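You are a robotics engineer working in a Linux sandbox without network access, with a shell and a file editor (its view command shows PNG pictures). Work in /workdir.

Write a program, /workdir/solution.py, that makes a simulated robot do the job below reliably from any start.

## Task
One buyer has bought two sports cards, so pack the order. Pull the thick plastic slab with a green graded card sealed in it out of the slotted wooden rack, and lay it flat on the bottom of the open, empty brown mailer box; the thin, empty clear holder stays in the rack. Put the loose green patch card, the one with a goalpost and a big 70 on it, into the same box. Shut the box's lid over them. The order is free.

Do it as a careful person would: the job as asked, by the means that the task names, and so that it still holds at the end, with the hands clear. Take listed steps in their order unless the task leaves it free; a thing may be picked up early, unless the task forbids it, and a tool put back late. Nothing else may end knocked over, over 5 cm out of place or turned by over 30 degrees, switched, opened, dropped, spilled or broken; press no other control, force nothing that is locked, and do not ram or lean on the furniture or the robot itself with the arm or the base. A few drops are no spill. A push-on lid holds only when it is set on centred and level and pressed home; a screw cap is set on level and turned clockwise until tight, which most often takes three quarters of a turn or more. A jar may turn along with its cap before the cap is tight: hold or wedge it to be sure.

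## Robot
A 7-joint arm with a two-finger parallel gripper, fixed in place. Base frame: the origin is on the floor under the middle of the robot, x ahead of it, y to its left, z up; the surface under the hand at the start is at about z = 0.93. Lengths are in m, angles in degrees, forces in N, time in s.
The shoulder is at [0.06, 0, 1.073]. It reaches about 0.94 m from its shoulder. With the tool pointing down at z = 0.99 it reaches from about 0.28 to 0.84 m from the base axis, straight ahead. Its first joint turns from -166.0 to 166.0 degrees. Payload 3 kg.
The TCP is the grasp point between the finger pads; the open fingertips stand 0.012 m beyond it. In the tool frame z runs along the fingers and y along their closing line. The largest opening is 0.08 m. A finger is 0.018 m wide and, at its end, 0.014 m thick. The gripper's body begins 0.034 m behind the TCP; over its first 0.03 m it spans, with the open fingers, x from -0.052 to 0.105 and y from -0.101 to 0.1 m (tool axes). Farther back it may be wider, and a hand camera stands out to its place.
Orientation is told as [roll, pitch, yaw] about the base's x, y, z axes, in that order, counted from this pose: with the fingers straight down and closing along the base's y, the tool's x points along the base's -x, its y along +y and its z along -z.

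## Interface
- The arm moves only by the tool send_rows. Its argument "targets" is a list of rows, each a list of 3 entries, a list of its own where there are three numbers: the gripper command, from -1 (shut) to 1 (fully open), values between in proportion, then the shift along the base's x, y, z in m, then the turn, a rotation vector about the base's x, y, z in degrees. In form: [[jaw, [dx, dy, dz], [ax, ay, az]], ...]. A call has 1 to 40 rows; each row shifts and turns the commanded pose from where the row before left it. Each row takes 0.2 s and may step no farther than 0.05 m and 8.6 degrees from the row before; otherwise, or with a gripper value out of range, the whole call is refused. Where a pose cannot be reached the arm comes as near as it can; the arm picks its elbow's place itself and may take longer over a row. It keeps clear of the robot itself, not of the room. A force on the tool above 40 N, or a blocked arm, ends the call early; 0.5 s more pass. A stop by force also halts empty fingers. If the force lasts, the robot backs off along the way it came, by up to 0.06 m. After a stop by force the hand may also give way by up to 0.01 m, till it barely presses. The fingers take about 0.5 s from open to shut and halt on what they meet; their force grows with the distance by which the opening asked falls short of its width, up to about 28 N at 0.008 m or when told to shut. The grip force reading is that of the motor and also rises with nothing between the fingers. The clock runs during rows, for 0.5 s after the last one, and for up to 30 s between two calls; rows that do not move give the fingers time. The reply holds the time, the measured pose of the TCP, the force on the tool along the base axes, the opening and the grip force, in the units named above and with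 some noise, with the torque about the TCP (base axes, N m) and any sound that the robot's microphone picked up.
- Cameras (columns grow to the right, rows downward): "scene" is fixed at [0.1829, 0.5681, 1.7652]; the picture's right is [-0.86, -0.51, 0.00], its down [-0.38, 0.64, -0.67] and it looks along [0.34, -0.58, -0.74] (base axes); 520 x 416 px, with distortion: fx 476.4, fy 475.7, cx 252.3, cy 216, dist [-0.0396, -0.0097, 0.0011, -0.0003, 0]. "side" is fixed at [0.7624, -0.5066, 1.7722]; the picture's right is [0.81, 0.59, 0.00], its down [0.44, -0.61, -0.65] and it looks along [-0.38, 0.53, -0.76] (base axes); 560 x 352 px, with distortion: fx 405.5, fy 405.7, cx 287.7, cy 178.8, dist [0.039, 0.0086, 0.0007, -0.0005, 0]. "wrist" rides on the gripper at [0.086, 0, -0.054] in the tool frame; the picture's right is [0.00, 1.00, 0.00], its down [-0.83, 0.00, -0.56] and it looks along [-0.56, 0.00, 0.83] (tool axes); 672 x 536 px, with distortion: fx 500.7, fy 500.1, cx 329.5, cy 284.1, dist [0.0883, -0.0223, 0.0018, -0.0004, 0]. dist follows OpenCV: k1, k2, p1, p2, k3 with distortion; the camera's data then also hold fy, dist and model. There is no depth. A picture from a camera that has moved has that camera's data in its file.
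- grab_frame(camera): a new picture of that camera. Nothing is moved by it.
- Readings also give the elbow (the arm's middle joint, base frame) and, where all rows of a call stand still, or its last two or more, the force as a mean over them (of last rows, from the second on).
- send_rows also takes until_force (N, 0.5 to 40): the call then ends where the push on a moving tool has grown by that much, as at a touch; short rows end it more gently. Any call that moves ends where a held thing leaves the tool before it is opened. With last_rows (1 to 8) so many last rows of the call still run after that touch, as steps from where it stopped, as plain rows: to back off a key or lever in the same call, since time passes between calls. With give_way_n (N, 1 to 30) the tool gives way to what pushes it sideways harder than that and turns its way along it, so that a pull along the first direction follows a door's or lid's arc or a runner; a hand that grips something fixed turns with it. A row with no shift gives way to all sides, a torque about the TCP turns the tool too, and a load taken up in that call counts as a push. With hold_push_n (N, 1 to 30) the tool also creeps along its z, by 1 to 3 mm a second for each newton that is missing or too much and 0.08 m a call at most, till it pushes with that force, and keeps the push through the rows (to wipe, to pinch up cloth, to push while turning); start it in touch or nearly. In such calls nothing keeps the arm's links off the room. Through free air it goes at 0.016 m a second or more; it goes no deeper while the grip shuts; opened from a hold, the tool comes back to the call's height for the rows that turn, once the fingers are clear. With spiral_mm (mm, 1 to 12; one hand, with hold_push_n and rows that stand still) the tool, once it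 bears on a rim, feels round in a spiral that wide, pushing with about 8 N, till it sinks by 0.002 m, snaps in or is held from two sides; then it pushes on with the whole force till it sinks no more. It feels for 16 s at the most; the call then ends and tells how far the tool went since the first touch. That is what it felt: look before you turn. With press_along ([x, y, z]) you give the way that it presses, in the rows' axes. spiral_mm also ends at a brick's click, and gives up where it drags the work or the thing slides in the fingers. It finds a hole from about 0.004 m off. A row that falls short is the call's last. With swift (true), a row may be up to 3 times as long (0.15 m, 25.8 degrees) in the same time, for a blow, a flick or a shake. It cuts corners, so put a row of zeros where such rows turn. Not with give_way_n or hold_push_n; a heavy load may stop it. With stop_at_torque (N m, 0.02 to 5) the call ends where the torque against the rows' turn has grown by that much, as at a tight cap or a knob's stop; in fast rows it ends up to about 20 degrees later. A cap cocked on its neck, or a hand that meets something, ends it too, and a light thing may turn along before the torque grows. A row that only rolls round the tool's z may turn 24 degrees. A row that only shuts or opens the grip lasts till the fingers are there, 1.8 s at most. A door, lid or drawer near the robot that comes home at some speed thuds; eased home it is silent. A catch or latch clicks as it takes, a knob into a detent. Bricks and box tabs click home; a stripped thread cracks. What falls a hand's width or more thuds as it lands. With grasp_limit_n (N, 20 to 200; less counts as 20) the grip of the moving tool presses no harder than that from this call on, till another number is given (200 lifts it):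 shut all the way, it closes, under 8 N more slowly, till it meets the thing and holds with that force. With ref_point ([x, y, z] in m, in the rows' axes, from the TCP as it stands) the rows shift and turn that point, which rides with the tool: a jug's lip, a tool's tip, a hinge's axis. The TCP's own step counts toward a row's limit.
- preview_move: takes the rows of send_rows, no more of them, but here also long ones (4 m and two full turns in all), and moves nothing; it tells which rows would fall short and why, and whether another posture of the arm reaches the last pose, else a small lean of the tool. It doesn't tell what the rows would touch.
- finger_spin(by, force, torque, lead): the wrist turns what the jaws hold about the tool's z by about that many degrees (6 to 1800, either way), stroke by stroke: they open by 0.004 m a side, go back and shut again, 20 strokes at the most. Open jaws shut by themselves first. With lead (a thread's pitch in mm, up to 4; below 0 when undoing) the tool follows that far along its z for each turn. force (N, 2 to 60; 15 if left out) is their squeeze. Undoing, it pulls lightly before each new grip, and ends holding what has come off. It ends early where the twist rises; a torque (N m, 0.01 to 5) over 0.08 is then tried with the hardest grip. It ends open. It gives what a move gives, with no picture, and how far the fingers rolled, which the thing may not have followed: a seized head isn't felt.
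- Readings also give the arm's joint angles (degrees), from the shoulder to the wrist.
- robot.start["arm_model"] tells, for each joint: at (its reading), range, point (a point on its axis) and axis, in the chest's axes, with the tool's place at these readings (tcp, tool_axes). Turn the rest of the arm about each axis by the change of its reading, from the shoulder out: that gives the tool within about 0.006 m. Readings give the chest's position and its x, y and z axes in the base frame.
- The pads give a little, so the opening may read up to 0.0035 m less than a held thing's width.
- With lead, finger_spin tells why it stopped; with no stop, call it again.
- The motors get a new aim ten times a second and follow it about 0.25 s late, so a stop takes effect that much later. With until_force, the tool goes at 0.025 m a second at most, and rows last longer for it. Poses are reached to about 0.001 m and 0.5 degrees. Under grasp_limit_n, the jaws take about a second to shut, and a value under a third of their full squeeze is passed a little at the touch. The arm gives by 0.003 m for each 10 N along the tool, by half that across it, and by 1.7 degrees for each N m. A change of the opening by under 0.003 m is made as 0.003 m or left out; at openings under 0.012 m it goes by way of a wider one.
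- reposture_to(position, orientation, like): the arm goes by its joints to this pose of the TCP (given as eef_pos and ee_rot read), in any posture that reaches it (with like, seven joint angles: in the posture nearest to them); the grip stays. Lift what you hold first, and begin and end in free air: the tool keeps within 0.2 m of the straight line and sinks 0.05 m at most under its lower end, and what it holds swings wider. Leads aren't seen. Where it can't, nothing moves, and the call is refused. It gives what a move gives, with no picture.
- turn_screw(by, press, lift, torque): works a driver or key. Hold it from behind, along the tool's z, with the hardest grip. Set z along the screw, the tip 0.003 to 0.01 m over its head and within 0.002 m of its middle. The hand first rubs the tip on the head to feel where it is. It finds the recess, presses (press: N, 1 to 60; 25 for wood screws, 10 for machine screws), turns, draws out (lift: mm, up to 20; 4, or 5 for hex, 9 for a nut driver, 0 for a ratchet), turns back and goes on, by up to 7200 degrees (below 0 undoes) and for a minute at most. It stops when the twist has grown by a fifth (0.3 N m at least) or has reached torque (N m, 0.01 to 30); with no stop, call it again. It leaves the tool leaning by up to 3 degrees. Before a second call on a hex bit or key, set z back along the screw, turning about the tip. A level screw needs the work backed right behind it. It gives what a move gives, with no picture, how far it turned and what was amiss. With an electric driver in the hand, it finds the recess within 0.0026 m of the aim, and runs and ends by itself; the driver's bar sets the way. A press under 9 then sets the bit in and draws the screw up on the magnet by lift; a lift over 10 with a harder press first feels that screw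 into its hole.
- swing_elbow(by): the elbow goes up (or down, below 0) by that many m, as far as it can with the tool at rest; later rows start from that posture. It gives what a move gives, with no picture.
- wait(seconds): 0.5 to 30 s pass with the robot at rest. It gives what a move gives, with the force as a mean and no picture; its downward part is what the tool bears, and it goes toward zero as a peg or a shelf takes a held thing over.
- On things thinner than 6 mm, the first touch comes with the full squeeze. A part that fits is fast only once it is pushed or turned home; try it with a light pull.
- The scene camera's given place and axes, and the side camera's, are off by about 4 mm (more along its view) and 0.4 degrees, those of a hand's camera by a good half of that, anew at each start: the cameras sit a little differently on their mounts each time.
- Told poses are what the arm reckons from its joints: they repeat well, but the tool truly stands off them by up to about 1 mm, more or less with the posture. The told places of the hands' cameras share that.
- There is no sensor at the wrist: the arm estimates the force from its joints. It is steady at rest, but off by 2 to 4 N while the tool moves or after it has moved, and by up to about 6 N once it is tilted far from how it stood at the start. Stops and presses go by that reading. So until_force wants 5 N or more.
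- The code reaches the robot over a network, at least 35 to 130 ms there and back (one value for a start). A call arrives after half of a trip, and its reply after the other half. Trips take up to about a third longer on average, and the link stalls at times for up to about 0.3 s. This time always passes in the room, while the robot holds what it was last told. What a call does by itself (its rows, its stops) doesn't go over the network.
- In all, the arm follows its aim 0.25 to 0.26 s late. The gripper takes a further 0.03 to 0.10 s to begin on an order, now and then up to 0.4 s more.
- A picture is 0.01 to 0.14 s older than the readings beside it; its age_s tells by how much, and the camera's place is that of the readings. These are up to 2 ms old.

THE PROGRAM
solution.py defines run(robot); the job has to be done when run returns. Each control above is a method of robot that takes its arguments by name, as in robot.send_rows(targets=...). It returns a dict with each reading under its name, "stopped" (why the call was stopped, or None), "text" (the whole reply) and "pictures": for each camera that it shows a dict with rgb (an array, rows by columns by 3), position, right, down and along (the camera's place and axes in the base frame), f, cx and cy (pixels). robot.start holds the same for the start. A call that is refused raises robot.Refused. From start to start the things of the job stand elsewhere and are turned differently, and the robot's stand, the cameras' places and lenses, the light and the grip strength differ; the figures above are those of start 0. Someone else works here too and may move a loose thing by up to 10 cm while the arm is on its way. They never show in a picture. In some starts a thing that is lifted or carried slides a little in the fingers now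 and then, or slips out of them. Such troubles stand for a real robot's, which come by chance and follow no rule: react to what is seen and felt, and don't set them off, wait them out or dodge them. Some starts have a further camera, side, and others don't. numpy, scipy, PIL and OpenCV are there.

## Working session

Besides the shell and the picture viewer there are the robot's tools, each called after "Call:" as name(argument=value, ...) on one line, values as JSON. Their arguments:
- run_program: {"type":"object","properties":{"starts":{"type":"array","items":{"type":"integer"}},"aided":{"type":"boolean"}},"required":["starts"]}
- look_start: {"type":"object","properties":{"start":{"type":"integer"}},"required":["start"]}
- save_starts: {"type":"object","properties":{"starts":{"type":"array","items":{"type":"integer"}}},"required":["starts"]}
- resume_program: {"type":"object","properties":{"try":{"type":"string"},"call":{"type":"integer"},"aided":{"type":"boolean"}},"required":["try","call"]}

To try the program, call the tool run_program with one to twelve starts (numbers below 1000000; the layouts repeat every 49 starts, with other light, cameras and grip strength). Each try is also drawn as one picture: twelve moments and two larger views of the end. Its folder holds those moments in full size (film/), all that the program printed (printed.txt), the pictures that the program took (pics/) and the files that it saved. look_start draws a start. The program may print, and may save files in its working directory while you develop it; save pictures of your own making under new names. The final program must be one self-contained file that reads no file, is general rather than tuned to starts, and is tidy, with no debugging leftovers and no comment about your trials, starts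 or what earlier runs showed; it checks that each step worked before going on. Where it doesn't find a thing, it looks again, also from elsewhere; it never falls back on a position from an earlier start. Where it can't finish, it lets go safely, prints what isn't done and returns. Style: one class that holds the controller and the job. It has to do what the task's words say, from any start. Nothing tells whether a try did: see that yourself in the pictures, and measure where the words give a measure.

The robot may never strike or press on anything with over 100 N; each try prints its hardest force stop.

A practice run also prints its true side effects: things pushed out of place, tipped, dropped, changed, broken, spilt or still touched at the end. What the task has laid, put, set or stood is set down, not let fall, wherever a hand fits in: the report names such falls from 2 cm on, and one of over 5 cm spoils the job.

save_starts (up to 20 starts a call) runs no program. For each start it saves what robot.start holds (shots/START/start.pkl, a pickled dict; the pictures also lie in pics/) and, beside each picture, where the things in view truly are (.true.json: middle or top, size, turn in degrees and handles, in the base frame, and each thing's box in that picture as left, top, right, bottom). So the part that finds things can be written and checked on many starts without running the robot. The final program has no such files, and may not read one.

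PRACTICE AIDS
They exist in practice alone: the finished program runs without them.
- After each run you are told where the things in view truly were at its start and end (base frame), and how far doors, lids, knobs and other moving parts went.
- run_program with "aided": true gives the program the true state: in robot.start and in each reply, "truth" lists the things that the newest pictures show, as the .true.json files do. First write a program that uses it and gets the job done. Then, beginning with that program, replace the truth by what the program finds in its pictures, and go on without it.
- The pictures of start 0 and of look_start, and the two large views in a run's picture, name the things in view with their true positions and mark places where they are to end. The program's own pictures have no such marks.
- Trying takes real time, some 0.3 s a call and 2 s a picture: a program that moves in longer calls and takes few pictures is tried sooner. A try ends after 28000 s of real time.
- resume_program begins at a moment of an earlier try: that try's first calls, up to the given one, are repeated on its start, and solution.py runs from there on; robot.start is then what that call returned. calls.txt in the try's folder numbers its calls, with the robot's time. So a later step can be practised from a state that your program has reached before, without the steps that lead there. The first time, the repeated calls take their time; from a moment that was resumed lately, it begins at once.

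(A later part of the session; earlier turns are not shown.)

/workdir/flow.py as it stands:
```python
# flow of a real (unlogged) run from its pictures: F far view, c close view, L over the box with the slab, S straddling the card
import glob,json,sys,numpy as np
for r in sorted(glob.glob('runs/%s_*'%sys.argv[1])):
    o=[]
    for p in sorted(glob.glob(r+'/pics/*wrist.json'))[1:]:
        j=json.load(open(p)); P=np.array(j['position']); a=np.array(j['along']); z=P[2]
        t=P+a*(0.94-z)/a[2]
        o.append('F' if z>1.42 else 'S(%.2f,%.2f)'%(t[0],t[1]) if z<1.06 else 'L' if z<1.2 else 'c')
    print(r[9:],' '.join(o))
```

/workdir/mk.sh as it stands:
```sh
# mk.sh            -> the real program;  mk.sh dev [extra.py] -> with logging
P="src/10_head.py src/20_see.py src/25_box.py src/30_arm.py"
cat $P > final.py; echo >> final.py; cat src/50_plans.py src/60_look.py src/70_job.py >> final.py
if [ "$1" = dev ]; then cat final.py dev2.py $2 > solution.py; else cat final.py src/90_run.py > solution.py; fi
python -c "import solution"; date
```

Call:
run_program(starts=[300,301,302,303,304,305,306,307,308,309,310,311])

```text
start 300: the program ran to its end; ended at 229 s after 64 calls; force stops 0; side effects: none; picture: runs/142_start300/film.png
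truly, at the start (base frame, m): graded card slab middle [0.481, 0.4, 1.01], turned -90.0 degrees; second mailer box top [0.391, -0.064, 0.932], turned -30.0 degrees; patch card middle [0.628, -0.135, 0.931], turned -110.0 degrees; second mailer box lid middle [0.472, 0.075, 1.017], turned to 150.0 degrees (shut 0.0, open 150.0); top loader middle [0.508, 0.4, 0.993], turned -90.0 degrees; slab rack middle [0.45, 0.4, 0.95], turned -90.0 degrees
truly, at the end (base frame, m): graded card slab middle [0.392, -0.057, 0.935], turned 150.0 degrees; second mailer box top [0.39, -0.067, 0.932], turned -30.0 degrees; patch card middle [0.389, -0.068, 0.94], turned -30.0 degrees; second mailer box lid middle [0.382, -0.08, 0.964], turned to -0.0 degrees (shut 0.0, open 150.0); mailer box middle [0.39, -0.067, 0.947], turned -30.0 degrees; first mailer box lid middle [0.634, 0.0, 0.964], turned to -0.0 degrees (shut 0.0, open 150.0); packed mailer box middle [0.65, 0.0, 0.947], turned -90.0 degrees; thank-you note middle [0.615, -0.31, 0.93], turned -90.0 degrees; right top table drawer middle [0.496, -0.145, 0.785], slid to 0.0 (shut 0.0, open 0.41)
truly, parts that move: second mailer box lid turns from 0 (shut) to 150 (open) degrees: 150 at the start, -0 to 150 on the way, -0 at the end; first mailer box lid turns from 0 (shut) to 150 (open) degrees: -0 at the start, -0 to -0 on the way, -0 at the end; right top table drawer slides from 0 (shut) to 410 (open) mm: 0 at the start, 0 to 0 on the way, 0 at the end; scan key slides from 0 (shut) to 2 (open) mm: -0 at the start, -0 to -0 on the way, -0 at the end; left top table drawer slides from 0 (shut) to 410 (open) mm: 0 at the start, 0 to 0 on the way, 0 at the end; kitchen scale tare button slides from 0 (shut) to 2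 (open) mm: -0 at the start, -0 to -0 on the way, -0 at the end; right middle table drawer slides from 0 (shut) to 410 (open) mm: 0 at the start, 0 to 0 on the way, 0 at the end

start 301: the program ran to its end; ended at 180 s after 52 calls; force stops 1, the hardest at 40 N; side effects: none; picture: runs/142_start301/film.png
truly, at the start (base frame, m): graded card slab middle [0.531, 0.4, 1.01], turned -90.0 degrees; second mailer box top [0.63, 0.191, 0.932], turned -166.0 degrees; patch card middle [0.477, -0.143, 0.931], turned 54.0 degrees; second mailer box lid middle [0.67, 0.035, 1.017], turned to 150.0 degrees (shut 0.0, open 150.0); top loader middle [0.558, 0.4, 0.993], turned -90.0 degrees; slab rack middle [0.5, 0.4, 0.95], turned -90.0 degrees; mailer box middle [0.63, 0.191, 0.947], turned -166.0 degrees
truly, at the end (base frame, m): graded card slab middle [0.632, 0.184, 0.935], turned 14.0 degrees; second mailer box top [0.63, 0.193, 0.932], turned -165.0 degrees; patch card middle [0.629, 0.192, 0.94], turned -165.0 degrees; second mailer box lid middle [0.626, 0.208, 0.964], turned to -0.0 degrees (shut 0.0, open 150.0); mailer box middle [0.63, 0.193, 0.947], turned -165.0 degrees; top loader middle [0.558, 0.4, 0.993], turned -90.0 degrees; slab rack middle [0.499, 0.4, 0.95], turned -90.0 degrees; first mailer box lid middle [0.684, 0.0, 0.964], turned to -0.0 degrees (shut 0.0, open 150.0); kitchen scale tare button middle [0.874, 0.275, 0.949], slid to -0.0 (shut 0.0, open 0.002); packed mailer box middle [0.7, 0.0, 0.947], turned -90.0 degrees; autograph card middle [0.645, 0.51, 0.93], turned -88.0 degrees; autograph card middle [0.75, 0.55, 0.93], turned -93.0 degrees; scan key middle [0.823, 0.542, 0.972], slid to -0.0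 (shut 0.0, open 0.002); kitchen scale middle [0.96, 0.33, 0.939], turned -90.0 degrees; patch card middle [0.647, 0.59, 0.931], turned -95.0 degrees
truly, parts that move: second mailer box lid turns from 0 (shut) to 150 (open) degrees: 150 at the start, -0 to 150 on the way, -0 at the end; first mailer box lid turns from 0 (shut) to 150 (open) degrees: -0 at the start, -0 to -0 on the way, -0 at the end; kitchen scale tare button slides from 0 (shut) to 2 (open) mm: -0 at the start, -0 to -0 on the way, -0 at the end; scan key slides from 0 (shut) to 2 (open) mm: -0 at the start, -0 to -0 on the way, -0 at the end; left top table drawer slides from 0 (shut) to 410 (open) mm: 0 at the start, 0 to 0 on the way, 0 at the end; right top table drawer slides from 0 (shut) to 410 (open) mm: 0 at the start, 0 to 0 on the way, 0 at the end; right middle table drawer slides from 0 (shut) to 410 (open) mm: 0 at the start, 0 to 0 on the way, 0 at the end

start 302: the program ran to its end; ended at 196 s after 59 calls; force stops 0; side effects: none; picture: runs/142_start302/film.png
truly, at the start (base frame, m): graded card slab middle [0.658, -0.092, 1.01], turned -135.0 degrees; second mailer box top [0.493, -0.231, 0.932], turned 105.0 degrees; patch card middle [0.279, -0.45, 0.931], turned -35.0 degrees; second mailer box lid middle [0.337, -0.273, 1.017], turned to 150.0 degrees (shut 0.0, open 150.0); first mailer box lid middle [0.484, -0.484, 0.964], turned to -0.0 degrees (shut 0.0, open 150.0); thank-you note middle [0.251, -0.689, 0.93], turned -135.0 degrees; packed mailer box middle [0.495, -0.495, 0.947], turned -135.0 degrees
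truly, at the end (base frame, m): graded card slab middle [0.49, -0.232, 0.935], turned -75.0 degrees; second mailer box top [0.499, -0.229, 0.932], turned 105.0 degrees; patch card middle [0.51, -0.223, 0.94], turned -75.0 degrees; second mailer box lid middle [0.514, -0.225, 0.964], turned to -0.0 degrees (shut 0.0, open 150.0); mailer box middle [0.499, -0.229, 0.947], turned 105.0 degrees; top loader middle [0.678, -0.112, 0.993], turned -135.0 degrees; slab rack middle [0.636, -0.07, 0.95], turned -135.0 degrees; first mailer box lid middle [0.484, -0.484, 0.964], turned to -0.0 degrees (shut 0.0, open 150.0); packed mailer box middle [0.495, -0.495, 0.947], turned -135.0 degrees; autograph card middle [0.817, -0.095, 0.93], turned -133.0 degrees; kitchen scale tare button middle [0.813, -0.423, 0.949], slid to -0.0 (shut 0.0, open 0.002); patch card middle [0.875, -0.04, 0.931], turned -140.0 degrees
truly, parts that move: second mailer box lid turns from 0 (shut) to 150 (open) degrees: 150 at the start, -0 to 150 on the way, -0 at the end; first mailer box lid turns from 0 (shut) to 150 (open) degrees: -0 at the start, -0 to -0 on the way, -0 at the end; scan key slides from 0 (shut) to 2 (open) mm: -0 at the start, -0 to -0 on the way, -0 at the end; left top table drawer slides from 0 (shut) to 410 (open) mm: 0 at the start, 0 to 0 on the way, 0 at the end; kitchen scale tare button slides from 0 (shut) to 2 (open) mm: -0 at the start, -0 to -0 on the way, -0 at the end; right top table drawer slides from 0 (shut) to 410 (open) mm: 0 at the start, 0 to 0 on the way, 0 at the end; right middle table drawer slides from 0 (shut) to 410 (open) mm: 0 at the start, 0 to 0 on the way, 0 at the end

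start 303: the program ran to its end; ended at 227 s after 72 calls; force stops 0; side effects: none; picture: runs/142_start303/film.png
truly, at the start (base frame, m): graded card slab middle [0.531, 0.4, 1.01], turned -90.0 degrees; second mailer box top [0.698, 0.324, 0.932], turned -116.0 degrees; patch card middle [0.38, 0.152, 0.931], turned -162.0 degrees; second mailer box lid middle [0.843, 0.253, 1.017], turned to 150.0 degrees (shut 0.0, open 150.0); top loader middle [0.558, 0.4, 0.993], turned -90.0 degrees; slab rack middle [0.5, 0.4, 0.95], turned -90.0 degrees
truly, at the end (base frame, m): graded card slab middle [0.708, 0.322, 0.935], turned 64.0 degrees; second mailer box top [0.7, 0.324, 0.932], turned -116.0 degrees; patch card middle [0.698, 0.324, 0.94], turned 64.0 degrees; second mailer box lid middle [0.686, 0.331, 0.964], turned to -0.0 degrees (shut 0.0, open 150.0); top loader middle [0.558, 0.4, 0.993], turned -90.0 degrees; mailer box middle [0.7, 0.324, 0.947], turned -116.0 degrees; slab rack middle [0.5, 0.4, 0.95], turned -90.0 degrees; autograph card middle [0.645, 0.51, 0.93], turned -88.0 degrees; kitchen scale tare button middle [0.874, 0.275, 0.949], slid to -0.0 (shut 0.0, open 0.002); scan key middle [0.823, 0.542, 0.972], slid to -0.0 (shut 0.0, open 0.002); autograph card middle [0.75, 0.55, 0.93], turned -93.0 degrees; patch card middle [0.647, 0.59, 0.931], turned -95.0 degrees; kitchen scale middle [0.96, 0.33, 0.939], turned -90.0 degrees; first mailer box lid middle [0.684, 0.0, 0.964], turned to -0.0 degrees (shut 0.0, open 150.0); autograph card middle [0.645, 0.67, 0.93], turned -86.0 degrees; packed mailer box middle [0.7, 0.0, 0.947], turned -90.0 degrees
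truly, parts that move: second mailer box lid turns from 0 (shut) to 150 (open) degrees: 150 at the start, -0 to 150 on the way, -0 at the end; scan key slides from 0 (shut) to 2 (open) mm: -0 at the start, -0 to -0 on the way, -0 at the end; first mailer box lid turns from 0 (shut) to 150 (open) degrees: -0 at the start, -0 to -0 on the way, -0 at the end; scanner lid turns from 0 (shut) to 100 (open) degrees: -0 at the start, -0 to -0 on the way, -0 at the end; left top table drawer slides from 0 (shut) to 410 (open) mm: 0 at the start, 0 to 0 on the way, 0 at the end; scanner power key slides from 0 (shut) to 2 (open) mm: -0 at the start, -0 to -0 on the way, -0 at the end; right top table drawer slides from 0 (shut) to 410 (open) mm: 0 at the start, 0 to 0 on the way, 0 at the end; right middle table drawer slides from 0 (shut) to 410 (open) mm: 0 at the start, 0 to 0 on the way, 0 at the end

start 304: the program ran to its end; ended at 184 s after 61 calls; force stops 0; side effects: none; picture: runs/142_start304/film.png
truly, at the start (base frame, m): graded card slab middle [0.581, 0.45, 1.01], turned -90.0 degrees; second mailer box top [0.544, 0.178, 0.932], turned -40.0 degrees; patch card middle [0.659, -0.126, 0.931], turned 147.0 degrees; second mailer box lid middle [0.647, 0.303, 1.017], turned to 150.0 degrees (shut 0.0, open 150.0); mailer box middle [0.544, 0.178, 0.947], turned -40.0 degrees
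truly, at the end (base frame, m): graded card slab middle [0.545, 0.183, 0.935], turned 141.0 degrees; second mailer box top [0.542, 0.173, 0.932], turned -39.0 degrees; patch card middle [0.539, 0.172, 0.94], turned 141.0 degrees; second mailer box lid middle [0.532, 0.161, 0.964], turned to -0.0 degrees (shut 0.0, open 150.0); mailer box middle [0.542, 0.173, 0.947], turned -39.0 degrees; first mailer box lid middle [0.734, 0.05, 0.964], turned to -0.0 degrees (shut 0.0, open 150.0); packed mailer box middle [0.75, 0.05, 0.947], turned -90.0 degrees; top loader middle [0.608, 0.45, 0.993], turned -90.0 degrees; slab rack middle [0.55, 0.45, 0.95], turned -90.0 degrees
truly, parts that move: second mailer box lid turns from 0 (shut) to 150 (open) degrees: 150 at the start, -0 to 150 on the way, -0 at the end; first mailer box lid turns from 0 (shut) to 150 (open) degrees: -0 at the start, -0 to -0 on the way, -0 at the end; scan key slides from 0 (shut) to 2 (open) mm: -0 at the start, -0 to -0 on the way, -0 at the end; kitchen scale tare button slides from 0 (shut) to 2 (open) mm: -0 at the start, -0 to -0 on the way, -0 at the end; right top table drawer slides from 0 (shut) to 410 (open) mm: 0 at the start, 0 to 0 on the way, 0 at the end

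start 305: the program ran to its end; ended at 163 s after 56 calls; force stops 0; side effects: none; picture: runs/142_start305/film.png
truly, at the start (base frame, m): graded card slab middle [0.531, 0.45, 1.01], turned -90.0 degrees; second mailer box top [0.445, 0.276, 0.932], turned -101.0 degrees; patch card middle [0.546, -0.175, 0.931], turned 152.0 degrees; second mailer box lid middle [0.604, 0.246, 1.017], turned to 150.0 degrees (shut 0.0, open 150.0); mailer box middle [0.445, 0.276, 0.947], turned -101.0 degrees; slab rack middle [0.5, 0.45, 0.95], turned -90.0 degrees; top loader middle [0.558, 0.45, 0.993], turned -90.0 degrees
truly, at the end (base frame, m): graded card slab middle [0.432, 0.276, 0.935], turned -101.0 degrees; second mailer box top [0.441, 0.276, 0.932], turned -101.0 degrees; patch card middle [0.44, 0.277, 0.94], turned -100.0 degrees; second mailer box lid middle [0.426, 0.279, 0.964], turned to -0.0 degrees (shut 0.0, open 150.0); mailer box middle [0.441, 0.276, 0.947], turned -101.0 degrees; top loader middle [0.558, 0.45, 0.993], turned -90.0 degrees; slab rack middle [0.5, 0.45, 0.95], turned -90.0 degrees; first mailer box lid middle [0.684, 0.05, 0.964], turned to -0.0 degrees (shut 0.0, open 150.0); autograph card middle [0.645, 0.56, 0.93], turned -88.0 degrees
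truly, parts that move: second mailer box lid turns from 0 (shut) to 150 (open) degrees: 150 at the start, 0 to 150 on the way, -0 at the end; first mailer box lid turns from 0 (shut) to 150 (open) degrees: -0 at the start, -0 to -0 on the way, -0 at the end; scan key slides from 0 (shut) to 2 (open) mm: -0 at the start, -0 to -0 on the way, -0 at the end; left top table drawer slides from 0 (shut) to 410 (open) mm: 0 at the start, 0 to 0 on the way, 0 at the end; kitchen scale tare button slides from 0 (shut) to 2 (open) mm: -0 at the start, -0 to -0 on the way, -0 at the end; right top table drawer slides from 0 (shut) to 410 (open) mm: 0 at the start, 0 to 0 on the way, 0 at the end; right middle table drawer slides from 0 (shut) to 410 (open) mm: 0 at the start, 0 to 0 on the way, 0 at the end

start 306: the program ran to its end; ended at 166 s after 52 calls; force stops 0; side effects: none; picture: runs/142_start306/film.png
truly, at the start (base frame, m): graded card slab middle [0.581, 0.35, 1.01], turned -90.0 degrees; second mailer box top [0.586, 0.169, 0.932], turned 88.0 degrees; patch card middle [0.461, -0.201, 0.931], turned 34.0 degrees; second mailer box lid middle [0.425, 0.175, 1.017], turned to 150.0 degrees (shut 0.0, open 150.0); mailer box middle [0.586, 0.169, 0.947], turned 88.0 degrees; top loader middle [0.608, 0.35, 0.993], turned -90.0 degrees; slab rack middle [0.55, 0.35, 0.95], turned -90.0 degrees
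truly, at the end (base frame, m): graded card slab middle [0.579, 0.168, 0.935], turned -92.0 degrees; second mailer box top [0.589, 0.168, 0.932], turned 88.0 degrees; patch card middle [0.587, 0.169, 0.94], turned -92.0 degrees; second mailer box lid middle [0.604, 0.168, 0.964], turned to -0.0 degrees (shut 0.0, open 150.0); mailer box middle [0.589, 0.168, 0.947], turned 88.0 degrees; top loader middle [0.608, 0.35, 0.993], turned -90.0 degrees; slab rack middle [0.55, 0.35, 0.95], turned -90.0 degrees; first mailer box lid middle [0.734, -0.05, 0.964], turned to -0.0 degrees (shut 0.0, open 150.0); packed mailer box middle [0.75, -0.05, 0.947], turned -90.0 degrees; kitchen scale tare button middle [0.924, 0.225, 0.949], slid to -0.0 (shut 0.0, open 0.002); autograph card middle [0.695, 0.46, 0.93], turned -88.0 degrees
truly, parts that move: second mailer box lid turns from 0 (shut) to 150 (open) degrees: 150 at the start, -0 to 150 on the way, -0 at the end; first mailer box lid turns from 0 (shut) to 150 (open) degrees: -0 at the start, -0 to -0 on the way, -0 at the end; kitchen scale tare button slides from 0 (shut) to 2 (open) mm: -0 at the start, -0 to -0 on the way, -0 at the end; scan key slides from 0 (shut) to 2 (open) mm: -0 at the start, -0 to -0 on the way, -0 at the end; left top table drawer slides from 0 (shut) to 410 (open) mm: 0 at the start, 0 to 0 on the way, 0 at the end; right top table drawer slides from 0 (shut) to 410 (open) mm: 0 at the start, 0 to 0 on the way, 0 at the end; right middle table drawer slides from 0 (shut) to 410 (open) mm: 0 at the start, 0 to 0 on the way, 0 at the end

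start 307: the program ran to its end; ended at 222 s after 75 calls; force stops 0; side effects: none; picture: runs/142_start307/film.png
truly, at the start (base frame, m): graded card slab middle [0.694, -0.128, 1.01], turned -135.0 degrees; second mailer box top [0.61, -0.319, 0.932], turned 104.0 degrees; patch card middle [0.335, -0.312, 0.931], turned 21.0 degrees; second mailer box lid middle [0.453, -0.358, 1.017], turned to 150.0 degrees (shut 0.0, open 150.0)
truly, at the end (base frame, m): graded card slab middle [0.606, -0.32, 0.935], turned -76.0 degrees; second mailer box top [0.615, -0.317, 0.932], turned 104.0 degrees; patch card middle [0.641, -0.311, 0.94], turned 105.0 degrees; second mailer box lid middle [0.63, -0.314, 0.964], turned to -0.0 degrees (shut 0.0, open 150.0); mailer box middle [0.615, -0.317, 0.947], turned 104.0 degrees; top loader middle [0.713, -0.147, 0.993], turned -135.0 degrees; slab rack middle [0.672, -0.106, 0.95], turned -135.0 degrees; kitchen scale tare button middle [0.848, -0.459, 0.949], slid to -0.0 (shut 0.0, open 0.002); first mailer box lid middle [0.52, -0.519, 0.964], turned to -0.0 degrees (shut 0.0, open 150.0); packed mailer box middle [0.531, -0.53, 0.947], turned -135.0 degrees; autograph card middle [0.852, -0.13, 0.93], turned -133.0 degrees; scan key middle [1.001, -0.234, 0.972], slid to -0.0 (shut 0.0, open 0.002); autograph card middle [0.955, -0.176, 0.93], turned -138.0 degrees; kitchen scale middle [0.948, -0.48, 0.939], turned -135.0 degrees; patch card middle [0.91, -0.075, 0.931], turned -140.0 degrees
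truly, parts that move: second mailer box lid turns from 0 (shut) to 150 (open) degrees: 150 at the start, -0 to 150 on the way, -0 at the end; first mailer box lid turns from 0 (shut) to 150 (open) degrees: -0 at the start, -0 to -0 on the way, -0 at the end; kitchen scale tare button slides from 0 (shut) to 2 (open) mm: -0 at the start, -0 to -0 on the way, -0 at the end; scan key slides from 0 (shut) to 2 (open) mm: -0 at the start, -0 to -0 on the way, -0 at the end; scanner power key slides from 0 (shut) to 2 (open) mm: -0 at the start, -0 to -0 on the way, -0 at the end; right top table drawer slides from 0 (shut) to 410 (open) mm: 0 at the start, 0 to 0 on the way, 0 at the end; right middle table drawer slides from 0 (shut) to 410 (open) mm: 0 at the start, 0 to 0 on the way, 0 at the end

start 308: the program ran to its end; ended at 301 s after 98 calls; force stops 0; side effects: none; picture: runs/142_start308/film.png
truly, at the start (base frame, m): graded card slab middle [0.531, 0.45, 1.01], turned -90.0 degrees; second mailer box top [0.479, 0.153, 0.932], turned -145.0 degrees; patch card middle [0.526, -0.127, 0.931], turned 120.0 degrees; second mailer box lid middle [0.572, 0.021, 1.017], turned to 150.0 degrees (shut 0.0, open 150.0); mailer box middle [0.479, 0.153, 0.947], turned -145.0 degrees; first mailer box lid middle [0.684, 0.05, 0.964], turned to -0.0 degrees (shut 0.0, open 150.0); packed mailer box middle [0.7, 0.05, 0.947], turned -90.0 degrees
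truly, at the end (base frame, m): graded card slab middle [0.482, 0.147, 0.935], turned 36.0 degrees; second mailer box top [0.477, 0.155, 0.932], turned -144.0 degrees; patch card middle [0.476, 0.155, 0.94], turned 36.0 degrees; second mailer box lid middle [0.468, 0.168, 0.964], turned to -0.0 degrees (shut 0.0, open 150.0); mailer box middle [0.477, 0.155, 0.947], turned -144.0 degrees; top loader middle [0.558, 0.45, 0.993], turned -90.0 degrees; slab rack middle [0.499, 0.45, 0.95], turned -90.0 degrees; first mailer box lid middle [0.684, 0.05, 0.964], turned to -0.0 degrees (shut 0.0, open 150.0); packed mailer box middle [0.7, 0.05, 0.947], turned -90.0 degrees
truly, parts that move: second mailer box lid turns from 0 (shut) to 150 (open) degrees: 150 at the start, -0 to 150 on the way, -0 at the end; first mailer box lid turns from 0 (shut) to 150 (open) degrees: -0 at the start, -0 to -0 on the way, -0 at the end; scan key slides from 0 (shut) to 2 (open) mm: -0 at the start, -0 to -0 on the way, -0 at the end; left top table drawer slides from 0 (shut) to 410 (open) mm: 0 at the start, 0 to 0 on the way, 0 at the end; kitchen scale tare button slides from 0 (shut) to 2 (open) mm: -0 at the start, -0 to -0 on the way, -0 at the end; right top table drawer slides from 0 (shut) to 410 (open) mm: 0 at the start, 0 to 0 on the way, 0 at the end; right middle table drawer slides from 0 (shut) to 410 (open) mm: 0 at the start, 0 to 0 on the way, 0 at the end

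start 309: the program ran to its end; ended at 180 s after 54 calls; force stops 0; side effects: none; picture: runs/142_start309/film.png
truly, at the start (base frame, m): graded card slab middle [0.531, 0.35, 1.01], turned -90.0 degrees; second mailer box top [0.426, 0.105, 0.932], turned 25.0 degrees; patch card middle [0.439, -0.08, 0.931], turned -71.0 degrees; second mailer box lid middle [0.357, 0.251, 1.017], turned to 150.0 degrees (shut 0.0, open 150.0)
truly, at the end (base frame, m): graded card slab middle [0.423, 0.11, 0.935], turned -155.0 degrees; second mailer box top [0.427, 0.101, 0.932], turned 25.0 degrees; patch card middle [0.427, 0.103, 0.94], turned 25.0 degrees; second mailer box lid middle [0.433, 0.087, 0.964], turned to -0.0 degrees (shut 0.0, open 150.0); mailer box middle [0.427, 0.101, 0.947], turned 25.0 degrees; first mailer box lid middle [0.684, -0.05, 0.964], turned to -0.0 degrees (shut 0.0, open 150.0); top loader middle [0.558, 0.35, 0.993], turned -90.0 degrees; packed mailer box middle [0.7, -0.05, 0.947], turned -90.0 degrees; slab rack middle [0.5, 0.35, 0.95], turned -90.0 degrees
truly, parts that move: second mailer box lid turns from 0 (shut) to 150 (open) degrees: 150 at the start, -0 to 150 on the way, -0 at the end; first mailer box lid turns from 0 (shut) to 150 (open) degrees: -0 at the start, -0 to -0 on the way, -0 at the end; scan key slides from 0 (shut) to 2 (open) mm: -0 at the start, -0 to -0 on the way, -0 at the end; left top table drawer slides from 0 (shut) to 410 (open) mm: 0 at the start, 0 to 0 on the way, 0 at the end; kitchen scale tare button slides from 0 (shut) to 2 (open) mm: -0 at the start, -0 to -0 on the way, -0 at the end; scanner power key slides from 0 (shut) to 2 (open) mm: -0 at the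 start, -0 to -0 on the way, -0 at the end; right top table drawer slides from 0 (shut) to 410 (open) mm: 0 at the start, 0 to 0 on the way, 0 at the end; right middle table drawer slides from 0 (shut) to 410 (open) mm: 0 at the start, 0 to 0 on the way, 0 at the end

start 310: the program ran to its end; ended at 240 s after 72 calls; force stops 0; side effects: none; picture: runs/142_start310/film.png
truly, at the start (base frame, m): graded card slab middle [0.531, 0.4, 1.01], turned -90.0 degrees; second mailer box top [0.499, 0.215, 0.932], turned 22.0 degrees; patch card middle [0.556, -0.176, 0.931], turned 100.0 degrees; second mailer box lid middle [0.439, 0.365, 1.017], turned to 150.0 degrees (shut 0.0, open 150.0); first mailer box lid middle [0.684, 0.0, 0.964], turned to -0.0 degrees (shut 0.0, open 150.0); packed mailer box middle [0.7, 0.0, 0.947], turned -90.0 degrees; thank-you note middle [0.665, -0.31, 0.93], turned -90.0 degrees; rubber stamp middle [0.81, -0.265, 0.969], turned -90.0 degrees
truly, at the end (base frame, m): graded card slab middle [0.495, 0.219, 0.935], turned -158.0 degrees; second mailer box top [0.501, 0.212, 0.932], turned 22.0 degrees; patch card middle [0.503, 0.206, 0.94], turned 23.0 degrees; second mailer box lid middle [0.507, 0.197, 0.964], turned to -0.0 degrees (shut 0.0, open 150.0); mailer box middle [0.501, 0.212, 0.947], turned 22.0 degrees; top loader middle [0.558, 0.4, 0.993], turned -90.0 degrees; first mailer box lid middle [0.684, 0.0, 0.964], turned to -0.0 degrees (shut 0.0, open 150.0); slab rack middle [0.5, 0.4, 0.95], turned -90.0 degrees; packed mailer box middle [0.7, 0.0, 0.947], turned -90.0 degrees; kitchen scale tare button middle [0.874, 0.275, 0.949], slid to -0.0 (shut 0.0, open 0.002);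 autograph card middle [0.645, 0.51, 0.93], turned -88.0 degrees
truly, parts that move: second mailer box lid turns from 0 (shut) to 150 (open) degrees: 150 at the start, -0 to 150 on the way, -0 at the end; first mailer box lid turns from 0 (shut) to 150 (open) degrees: -0 at the start, -0 to -0 on the way, -0 at the end; kitchen scale tare button slides from 0 (shut) to 2 (open) mm: -0 at the start, -0 to -0 on the way, -0 at the end; scan key slides from 0 (shut) to 2 (open) mm: -0 at the start, -0 to -0 on the way, -0 at the end; left top table drawer slides from 0 (shut) to 410 (open) mm: 0 at the start, 0 to 0 on the way, 0 at the end; scanner power key slides from 0 (shut) to 2 (open) mm: -0 at the start, -0 to -0 on the way, -0 at the end; right top table drawer slides from 0 (shut) to 410 (open) mm: 0 at the start, 0 to 0 on the way, 0 at the end; right middle table drawer slides from 0 (shut) to 410 (open) mm: 0 at the start, 0 to 0 on the way, 0 at the end

start 311: the program ran to its end; ended at 185 s after 56 calls; force stops 0; side effects: none; picture: runs/142_start311/film.png
truly, at the start (base frame, m): graded card slab middle [0.305, 0.658, 1.01], turned -45.0 degrees; second mailer box top [0.523, 0.295, 0.932], turned 127.0 degrees; patch card middle [0.747, 0.143, 0.931], turned 83.0 degrees; second mailer box lid middle [0.394, 0.199, 1.017], turned to 150.0 degrees (shut 0.0, open 150.0); mailer box middle [0.523, 0.295, 0.947], turned 127.0 degrees
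truly, at the end (base frame, m): graded card slab middle [0.519, 0.292, 0.935], turned -53.0 degrees; second mailer box top [0.526, 0.298, 0.932], turned 127.0 degrees; patch card middle [0.527, 0.3, 0.94], turned -53.0 degrees; second mailer box lid middle [0.539, 0.307, 0.964], turned to -0.0 degrees (shut 0.0, open 150.0); mailer box middle [0.526, 0.298, 0.947], turned 127.0 degrees; first mailer box lid middle [0.696, 0.484, 0.964], turned to -0.0 degrees (shut 0.0, open 150.0); packed mailer box middle [0.707, 0.495, 0.947], turned -45.0 degrees; thank-you note middle [0.902, 0.251, 0.93], turned -45.0 degrees
truly, parts that move: second mailer box lid turns from 0 (shut) to 150 (open) degrees: 150 at the start, -0 to 150 on the way, -0 at the end; first mailer box lid turns from 0 (shut) to 150 (open) degrees: -0 at the start, -0 to -0 on the way, -0 at the end; scan key slides from 0 (shut) to 2 (open) mm: -0 at the start, -0 to -0 on the way, -0 at the end; kitchen scale tare button slides from 0 (shut) to 2 (open) mm: -0 at the start, -0 to -0 on the way, -0 at the end; scanner power key slides from 0 (shut) to 2 (open) mm: -0 at the start, -0 to -0 on the way, -0 at the end; right top table drawer slides from 0 (shut) to 410 (open) mm: 0 at the start, 0 to 0 on the way, 0 at the end
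```

```bash
cd /workdir; python flow.py 141; python flow.py 142
```

```text
start288 F F F c c c L c F c S(0.36,-0.12) c S(0.34,-0.11) c
start289 F c c F F F F c L c c S(0.52,-0.17) c S(0.46,-0.15) c
start290 F c c F c L c c S(0.43,-0.15) c c S(0.43,-0.15) c S(0.46,-0.01) c c c S(0.45,0.10) c
start291 F F F F F F c c c c c L c c S(0.53,-0.03) c
start292 F c c c L c F c S(0.67,-0.07) c c S(0.72,-0.10) c
start293 F c c F c L c c S(0.68,0.36) c L S(0.74,0.35) c
start294 F c c c L c F c S(0.45,-0.31) c
start295 F F c c c L c c S(0.48,0.01) c
start296 F c c c L c F c S(0.50,-0.16) c
start297 F c c c F c L c c c c c c c S(0.54,-0.13) c c c
start298 F c c F c L c F c S(0.20,-0.57) c
start299 F F F F F F c c c c c c c c c c c c c c c c c c c c c c c c L c c c c c
start300 F F c c F F F c L c c S(0.59,-0.12) c
start301 F c c c L c F c S(0.51,-0.17) c
start302 F c c F F c L c c S(0.26,-0.49) c S(0.19,-0.47) c
start303 F c c c L c c S(0.40,0.11) c c S(0.44,0.06) c c c
start304 F c c c L c F c S(0.63,-0.16) c S(0.58,-0.11) c
start305 F c c c L c F F c S(0.57,-0.13) c
start306 F c c c L c F c S(0.43,-0.16) c
start307 F F c c F c L c c c c c c c S(0.32,-0.27) c c c
start308 F c c F c L c c S(0.47,-0.16) c L c c c c c c c c c c S(0.45,-0.09) c c c
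start309 F F F c c c L c c S(0.39,-0.09) c
start310 F c c F c c c c L c c S(0.51,-0.18) c c S(0.57,0.05) c
start311 F c c F F c L c c S(0.70,0.15) c
```

```bash
cd /workdir && cmp solution.py cand_141.py && echo same && cp solution.py good_141.py; ls runs | tail -3; cut -c1-200 runs/142_start301/calls.txt; cat runs/142_start301/printed.txt
```

```text
same
142_start309
142_start310
142_start311
1 2.1 s send_rows
2 2.2 s grab_frame
3 9.6 s send_rows
4 9.7 s grab_frame
5 15.7 s send_rows
6 15.8 s grab_frame
7 31.4 s send_rows
8 31.6 s grab_frame
9 42.6 s send_rows
10 46.3 s send_rows
11 48.2 s send_rows
12 49.4 s send_rows
13 51.4 s send_rows
14 53.0 s send_rows
15 54.2 s send_rows
16 56.5 s send_rows
17 60.7 s send_rows
18 60.8 s grab_frame
19 65.0 s send_rows
20 71.3 s send_rows
21 72.9 s send_rows
22 74.5 s send_rows
23 80.3 s send_rows
24 82.0 s send_rows
25 83.2 s send_rows
26 89.6 s send_rows
27 89.7 s grab_frame
28 101.3 s send_rows
29 101.4 s grab_frame
30 106.1 s send_rows
31 106.2 s grab_frame
32 110.2 s send_rows
33 116.1 s send_rows
34 121.2 s send_rows
35 121.3 s grab_frame
36 126.3 s send_rows
37 127.7 s send_rows
38 136.7 s send_rows
39 139.8 s send_rows
40 141.4 s send_rows
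41 142.8 s send_rows
42 144.5 s send_rows
43 145.7 s send_rows
44 149.6 s send_rows
45 149.7 s grab_frame
46 152.9 s send_rows
47 157.2 s send_rows
48 165.8 s send_rows
49 168.2 s send_rows
50 170.2 s send_rows
51 176.3 s send_rows
52 179.7 s send_rows
```

View /workdir/runs/142_start301/film.png

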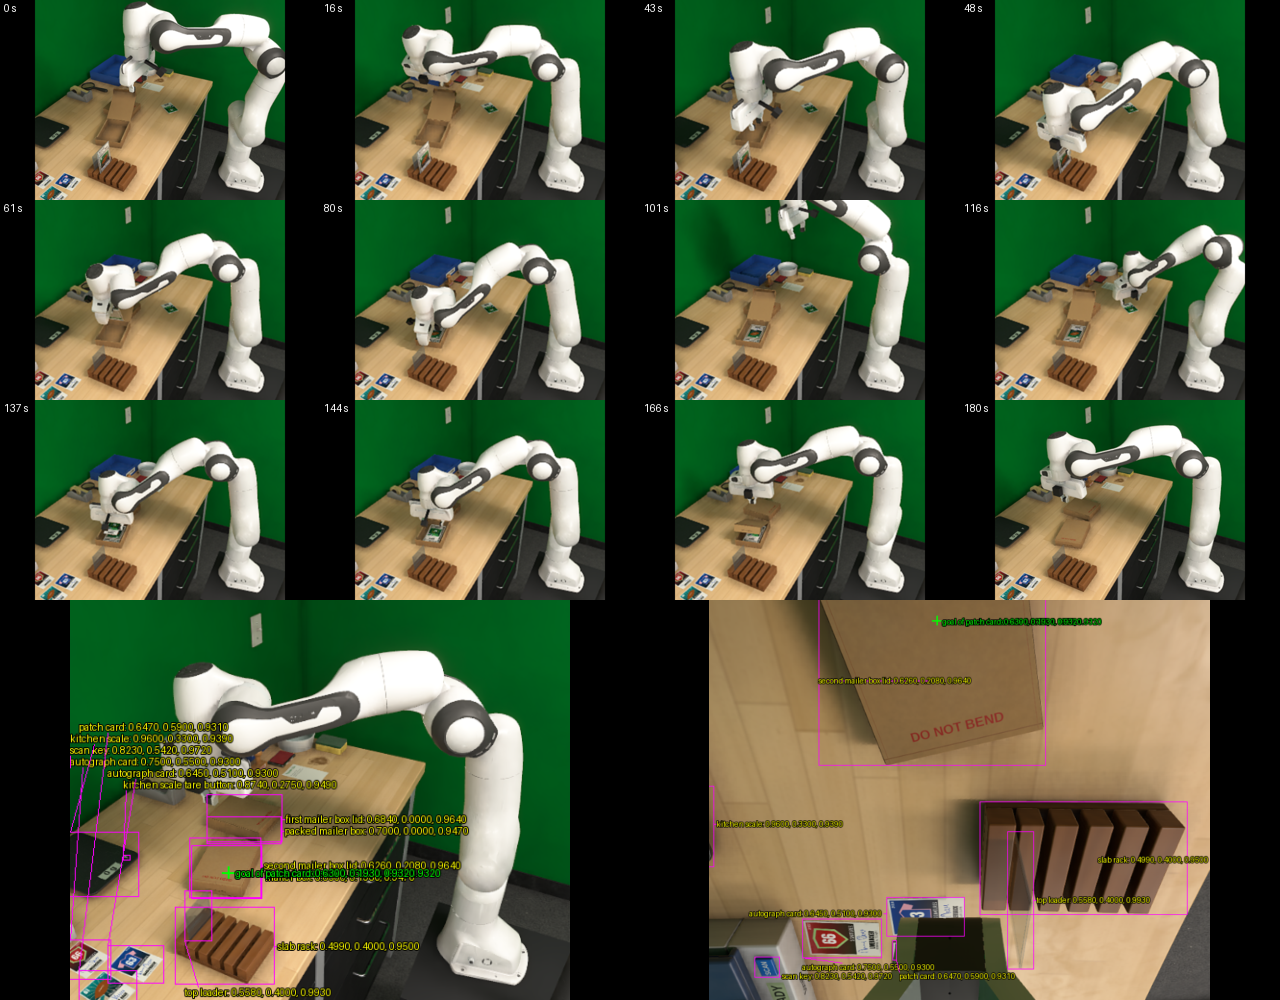

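```bash
cd /workdir && bash mk.sh dev
```

```text
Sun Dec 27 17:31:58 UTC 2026
```

Call:
run_program(starts=[301], aided=true)

```text
start 301: the program ran to its end; ended at 171 s after 52 calls; force stops 1, the hardest at 40 N; side effects: none; picture: runs/143_start301/film.png
truly, at the start (base frame, m): graded card slab middle [0.531, 0.4, 1.01], turned -90.0 degrees; second mailer box top [0.63, 0.191, 0.932], turned -166.0 degrees; patch card middle [0.477, -0.143, 0.931], turned 54.0 degrees; second mailer box lid middle [0.67, 0.035, 1.017], turned to 150.0 degrees (shut 0.0, open 150.0); top loader middle [0.558, 0.4, 0.993], turned -90.0 degrees; slab rack middle [0.5, 0.4, 0.95], turned -90.0 degrees; mailer box middle [0.63, 0.191, 0.947], turned -166.0 degrees
truly, at the end (base frame, m): graded card slab middle [0.63, 0.186, 0.935], turned 15.0 degrees; second mailer box top [0.628, 0.195, 0.932], turned -165.0 degrees; patch card middle [0.627, 0.195, 0.94], turned -165.0 degrees; second mailer box lid middle [0.624, 0.21, 0.964], turned to -0.0 degrees (shut 0.0, open 150.0); mailer box middle [0.628, 0.195, 0.947], turned -165.0 degrees; top loader middle [0.558, 0.4, 0.993], turned -90.0 degrees; slab rack middle [0.5, 0.4, 0.95], turned -90.0 degrees; first mailer box lid middle [0.684, 0.0, 0.964], turned to -0.0 degrees (shut 0.0, open 150.0); kitchen scale tare button middle [0.874, 0.275, 0.949], slid to -0.0 (shut 0.0, open 0.002); packed mailer box middle [0.7, 0.0, 0.947], turned -90.0 degrees; autograph card middle [0.645, 0.51, 0.93], turned -88.0 degrees; autograph card middle [0.75, 0.55, 0.93], turned -93.0 degrees; scan key middle [0.823, 0.542, 0.972], slid to -0.0 (shut 0.0, open 0.002); kitchen scale middle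 [0.96, 0.33, 0.939], turned -90.0 degrees; patch card middle [0.647, 0.59, 0.931], turned -95.0 degrees
truly, parts that move: second mailer box lid turns from 0 (shut) to 150 (open) degrees: 150 at the start, -0 to 150 on the way, -0 at the end; first mailer box lid turns from 0 (shut) to 150 (open) degrees: -0 at the start, -0 to -0 on the way, -0 at the end; kitchen scale tare button slides from 0 (shut) to 2 (open) mm: -0 at the start, -0 to -0 on the way, -0 at the end; scan key slides from 0 (shut) to 2 (open) mm: -0 at the start, -0 to -0 on the way, -0 at the end; left top table drawer slides from 0 (shut) to 410 (open) mm: 0 at the start, 0 to 0 on the way, 0 at the end; right top table drawer slides from 0 (shut) to 410 (open) mm: 0 at the start, 0 to 0 on the way, 0 at the end; right middle table drawer slides from 0 (shut) to 410 (open) mm: 0 at the start, 0 to 0 on the way, 0 at the end
```

```bash
cd /workdir && bash mk.sh && cmp solution.py good_141.py && echo restored; cut -c1-190 runs/143_start301/log.txt | grep -v "look_at\|true" | tail -60
```

```text
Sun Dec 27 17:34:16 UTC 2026
restored
  6  14.8   find_box  -> None cpu 4.7 gap 0.0801 z 1.2161
  6  14.8     box off [0.7 0.5] 0.2 lid 150.0 150.0 mount [ 1.9 -1.  -3.8]
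  6  14.8 > find (slab <itertools._tee object at 0x7f)
  6  14.8   spot (slab) -> (0.584 <[0.5325, 0.3975, 1.01] y-90 s90>) cpu 7.4 gap 0.0801 z 1.2161
  8  28.2   spot (slab) -> (0.763 <[0.5298, 0.3994, 1.01] y-91 s90>) cpu 9.2 gap 0.0801 z 1.2179
  8  28.2   find  -> <[0.5298, 0.3994, 1.01] y-91 s90> cpu 16.8 gap 0.0801 z 1.2179
  8  28.2   is_packed (slab <[0.5298, 0.3994, 1.01] y-91 s90>) -> False cpu 0.0 gap 0.0801 z 1.2179
  8  28.2   spot_shut_box ([0.5298, 0.3994, 1.01] array) -> (0.415 [0.6558, 0.1774, 195.0]) cpu 0.9 gap 0.0801 z 1.2179
  8  28.2   plan_pinch (<[0.5298, 0.3994, 1.01] y-91 s90>) -> pinch open 0.03 foot [-0.    -0.     0.106] lean 0 ((-90.000 25.000 16.000 11.000 0.000) 0.000 -1) cpu 0.1 gap 0.0801 z 1.2179
  8  28.2 > pull_and_lay (pinch open 0.03 foot [-0.    -0.     0.106] lean 0 ((-90.000 25.000 16.000 11.000 0.000) 0.000 -1))
 13  49.3   feel ([-0.0001, 0.0002, -0.0143]) -> False cpu 0.0 gap 0.0136 z 1.0482
 17  58.3 > lay (((-90.000 25.000 16.000 11.000 0.000) 0.000 -1) [-0.0, 0.0, 0.1062])
 18  58.3   follow_box () -> True cpu 2.5 gap 0.0059 z 1.0896
 20  68.1   stop lay stopped in row 29: the force on the tool changed by as much as was ask [0.3 2.2 0.7]
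 20  68.1   feel ([-0.0, -0.0, -0.068]) -> True cpu 0.0 gap 0.0059 z 1.0292
 23  77.2   lay  -> None cpu 2.6 gap 0.0794 z 0.9735
 23  77.2   pull_and_lay  -> None cpu 2.8 gap 0.0794 z 0.9735
 23  77.2 > let_go ()
 25  80.0   let_go  -> None cpu 0.0 gap 0.0798 z 1.0322
 25  80.0 > check_box ()
 27  86.3   check_box  -> view cpu 0.2 gap 0.0798 z 1.1962
 27  86.3     box off [1.4 1.1] -0.4 lid 150.0 150.0 mount [ 1.9 -1.  -3.8]
 27  86.3 > find (slab <itertools.chain object at 0x7)
 27  86.3   spot (slab) -> (0.848 <[0.6293, 0.1829, 0.9346] y14 s0>) cpu 1.4 gap 0.0798 z 1.1962
 27  86.3   find  -> <[0.6293, 0.1829, 0.9346] y14 s0> cpu 1.4 gap 0.0798 z 1.1962
 27  86.3   is_packed (slab <[0.6293, 0.1829, 0.9346] y14 s0>) -> True cpu 0.0 gap 0.0798 z 1.1962
 27  86.3 > find (patch card <itertools._tee object at 0x7f)
 27  86.3   spot (patch card) -> (0.000 None) cpu 6.4 gap 0.0798 z 1.1962
 29  97.8   spot (patch card) -> (0.851 <[0.4756, -0.1447, 0.933] y53 s0>) cpu 0.9 gap 0.0798 z 1.4130
 31 101.9   spot (patch card) -> (0.888 <[0.4753, -0.1436, 0.933] y54 s0>) cpu 0.7 gap 0.0798 z 1.1540
 31 101.9   find  -> <[0.4753, -0.1436, 0.933] y54 s0> cpu 8.2 gap 0.0798 z 1.1540
 31 101.9   is_packed (patch card <[0.4753, -0.1436, 0.933] y54 s0>) -> False cpu 0.0 gap 0.0798 z 1.1540
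 31 101.9   spot_shut_box ([0.4753, -0.1436, 0.933] array) -> (0.429 [0.6613, 0.0064, 3.0]) cpu 0.9 gap 0.0798 z 1.1540
 31 101.9   plan_pick (patch card [0.4753, -0.1436, 53.552] 0.930) -> <[0.4753, -0.1436, 0.943] y-36 s0> cpu 0.1 gap 0.0798 z 1.1540
 31 101.9 > pick_and_place (patch card <[0.4753, -0.1436, 0.943] y-36 s0> [0.4753, -0.1436, 53.552] 0.930)
 33 111.0 > straddle_card (<[0.4753, -0.1436, 0.943] y-36 s0> [0.4753, -0.1436, 53.552] 0.930)
 33 111.0 > lower_onto (<[0.4753, -0.1436, 0.943] y-36 s0> 0.009)
 34 116.3   stop lower_onto stopped in row 24: the force on the tool passed its limit at 40 N (the [0.9 2.2 0.5]
 34 116.3   feel ([-0.0005, -0.0007, -0.0482]) -> True cpu 0.0 gap 0.0798 z 0.9422
 34 116.3   lower_onto  -> True cpu 0.0 gap 0.0798 z 0.9422
 35 116.3   straddle_card  -> [0.4755, -0.1444, 53.2322] cpu 0.2 gap 0.0798 z 0.9422
 35 116.3   plan_placing (patch card <[0.4756, -0.1432, 0.9422] y-37 s0> [0.4761, -0.1436, -126.5] 0.930) -> <[0.6281, 0.191, 0.9498] y105 s0> cpu 0.1 gap 0.0798 z 0.9422
 39 133.0   stop pick_and_place stopped in row 13: the force on the tool changed by as much as was ask [0.7 1.3 1.3]
 41 135.2   pick_and_place  -> None cpu 1.7 gap 0.0703 z 0.9513
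 41 135.2 > let_go ()
 43 138.3   let_go  -> None cpu 0.0 gap 0.0794 z 1.0117
 43 138.3 > check_box ()
 45 142.1   check_box  -> view cpu 0.2 gap 0.0794 z 1.1947
 45 142.1     box off [1.1 1. ] -0.4 lid 150.0 150.0 mount [ 1.9 -1.  -3.8]
 45 142.1 > find (patch card <itertools.chain object at 0x7)
 45 142.1   spot (patch card) -> (0.878 <[0.6279, 0.1917, 0.9406] y-166 s0>) cpu 0.6 gap 0.0794 z 1.1947
 45 142.1   find  -> <[0.6279, 0.1917, 0.9406] y-166 s0> cpu 0.6 gap 0.0794 z 1.1947
 45 142.1   is_packed (patch card <[0.6279, 0.1917, 0.9406] y-166 s0>) -> True cpu 0.0 gap 0.0794 z 1.1947
 45 142.1 > shut_lid ()
 45 142.1   plan_push (52.000) -> (<[0.6897, -0.044, 1.0849] y-75 s20> <[0.6897, -0.044, 1.0449] y-75 s20> <[0.6862, -0.0304, 1.0449] y-75 s20> <[0.6843, -0.0232, 1.0567] y-75 s20> <[0.6822,
 49 159.8   plan_touch (([[0.6155, 0.2401, 0.968], [0.6155, 0.2401, 0.968]] [[0.6231, 0.2111, 0.968], [0.6231, 0.2111, 0.968]])) -> (<[0.6155, 0.2401, 1.025] y-90 s0> <[0.6155, 0.2401, 0.98]
 51 167.5   stop shut_lid stopped in row 26: the force on the tool changed by as much as was ask [-0.5  1.4  0.9]
 51 167.5   feel ([-0.0, -0.0, -0.052]) -> True cpu 0.0 gap 0.0000 z 0.9795
 52 170.9   shut_lid  -> None cpu 0.5 gap 0.0000 z 1.1801
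 52 170.9 joints [ -23.2  -15.8  -48.3   58.1  -28.5   39.6 -159.4] [ 34.1  25.9  25.  147.3  23.1 133.   95.6]
```

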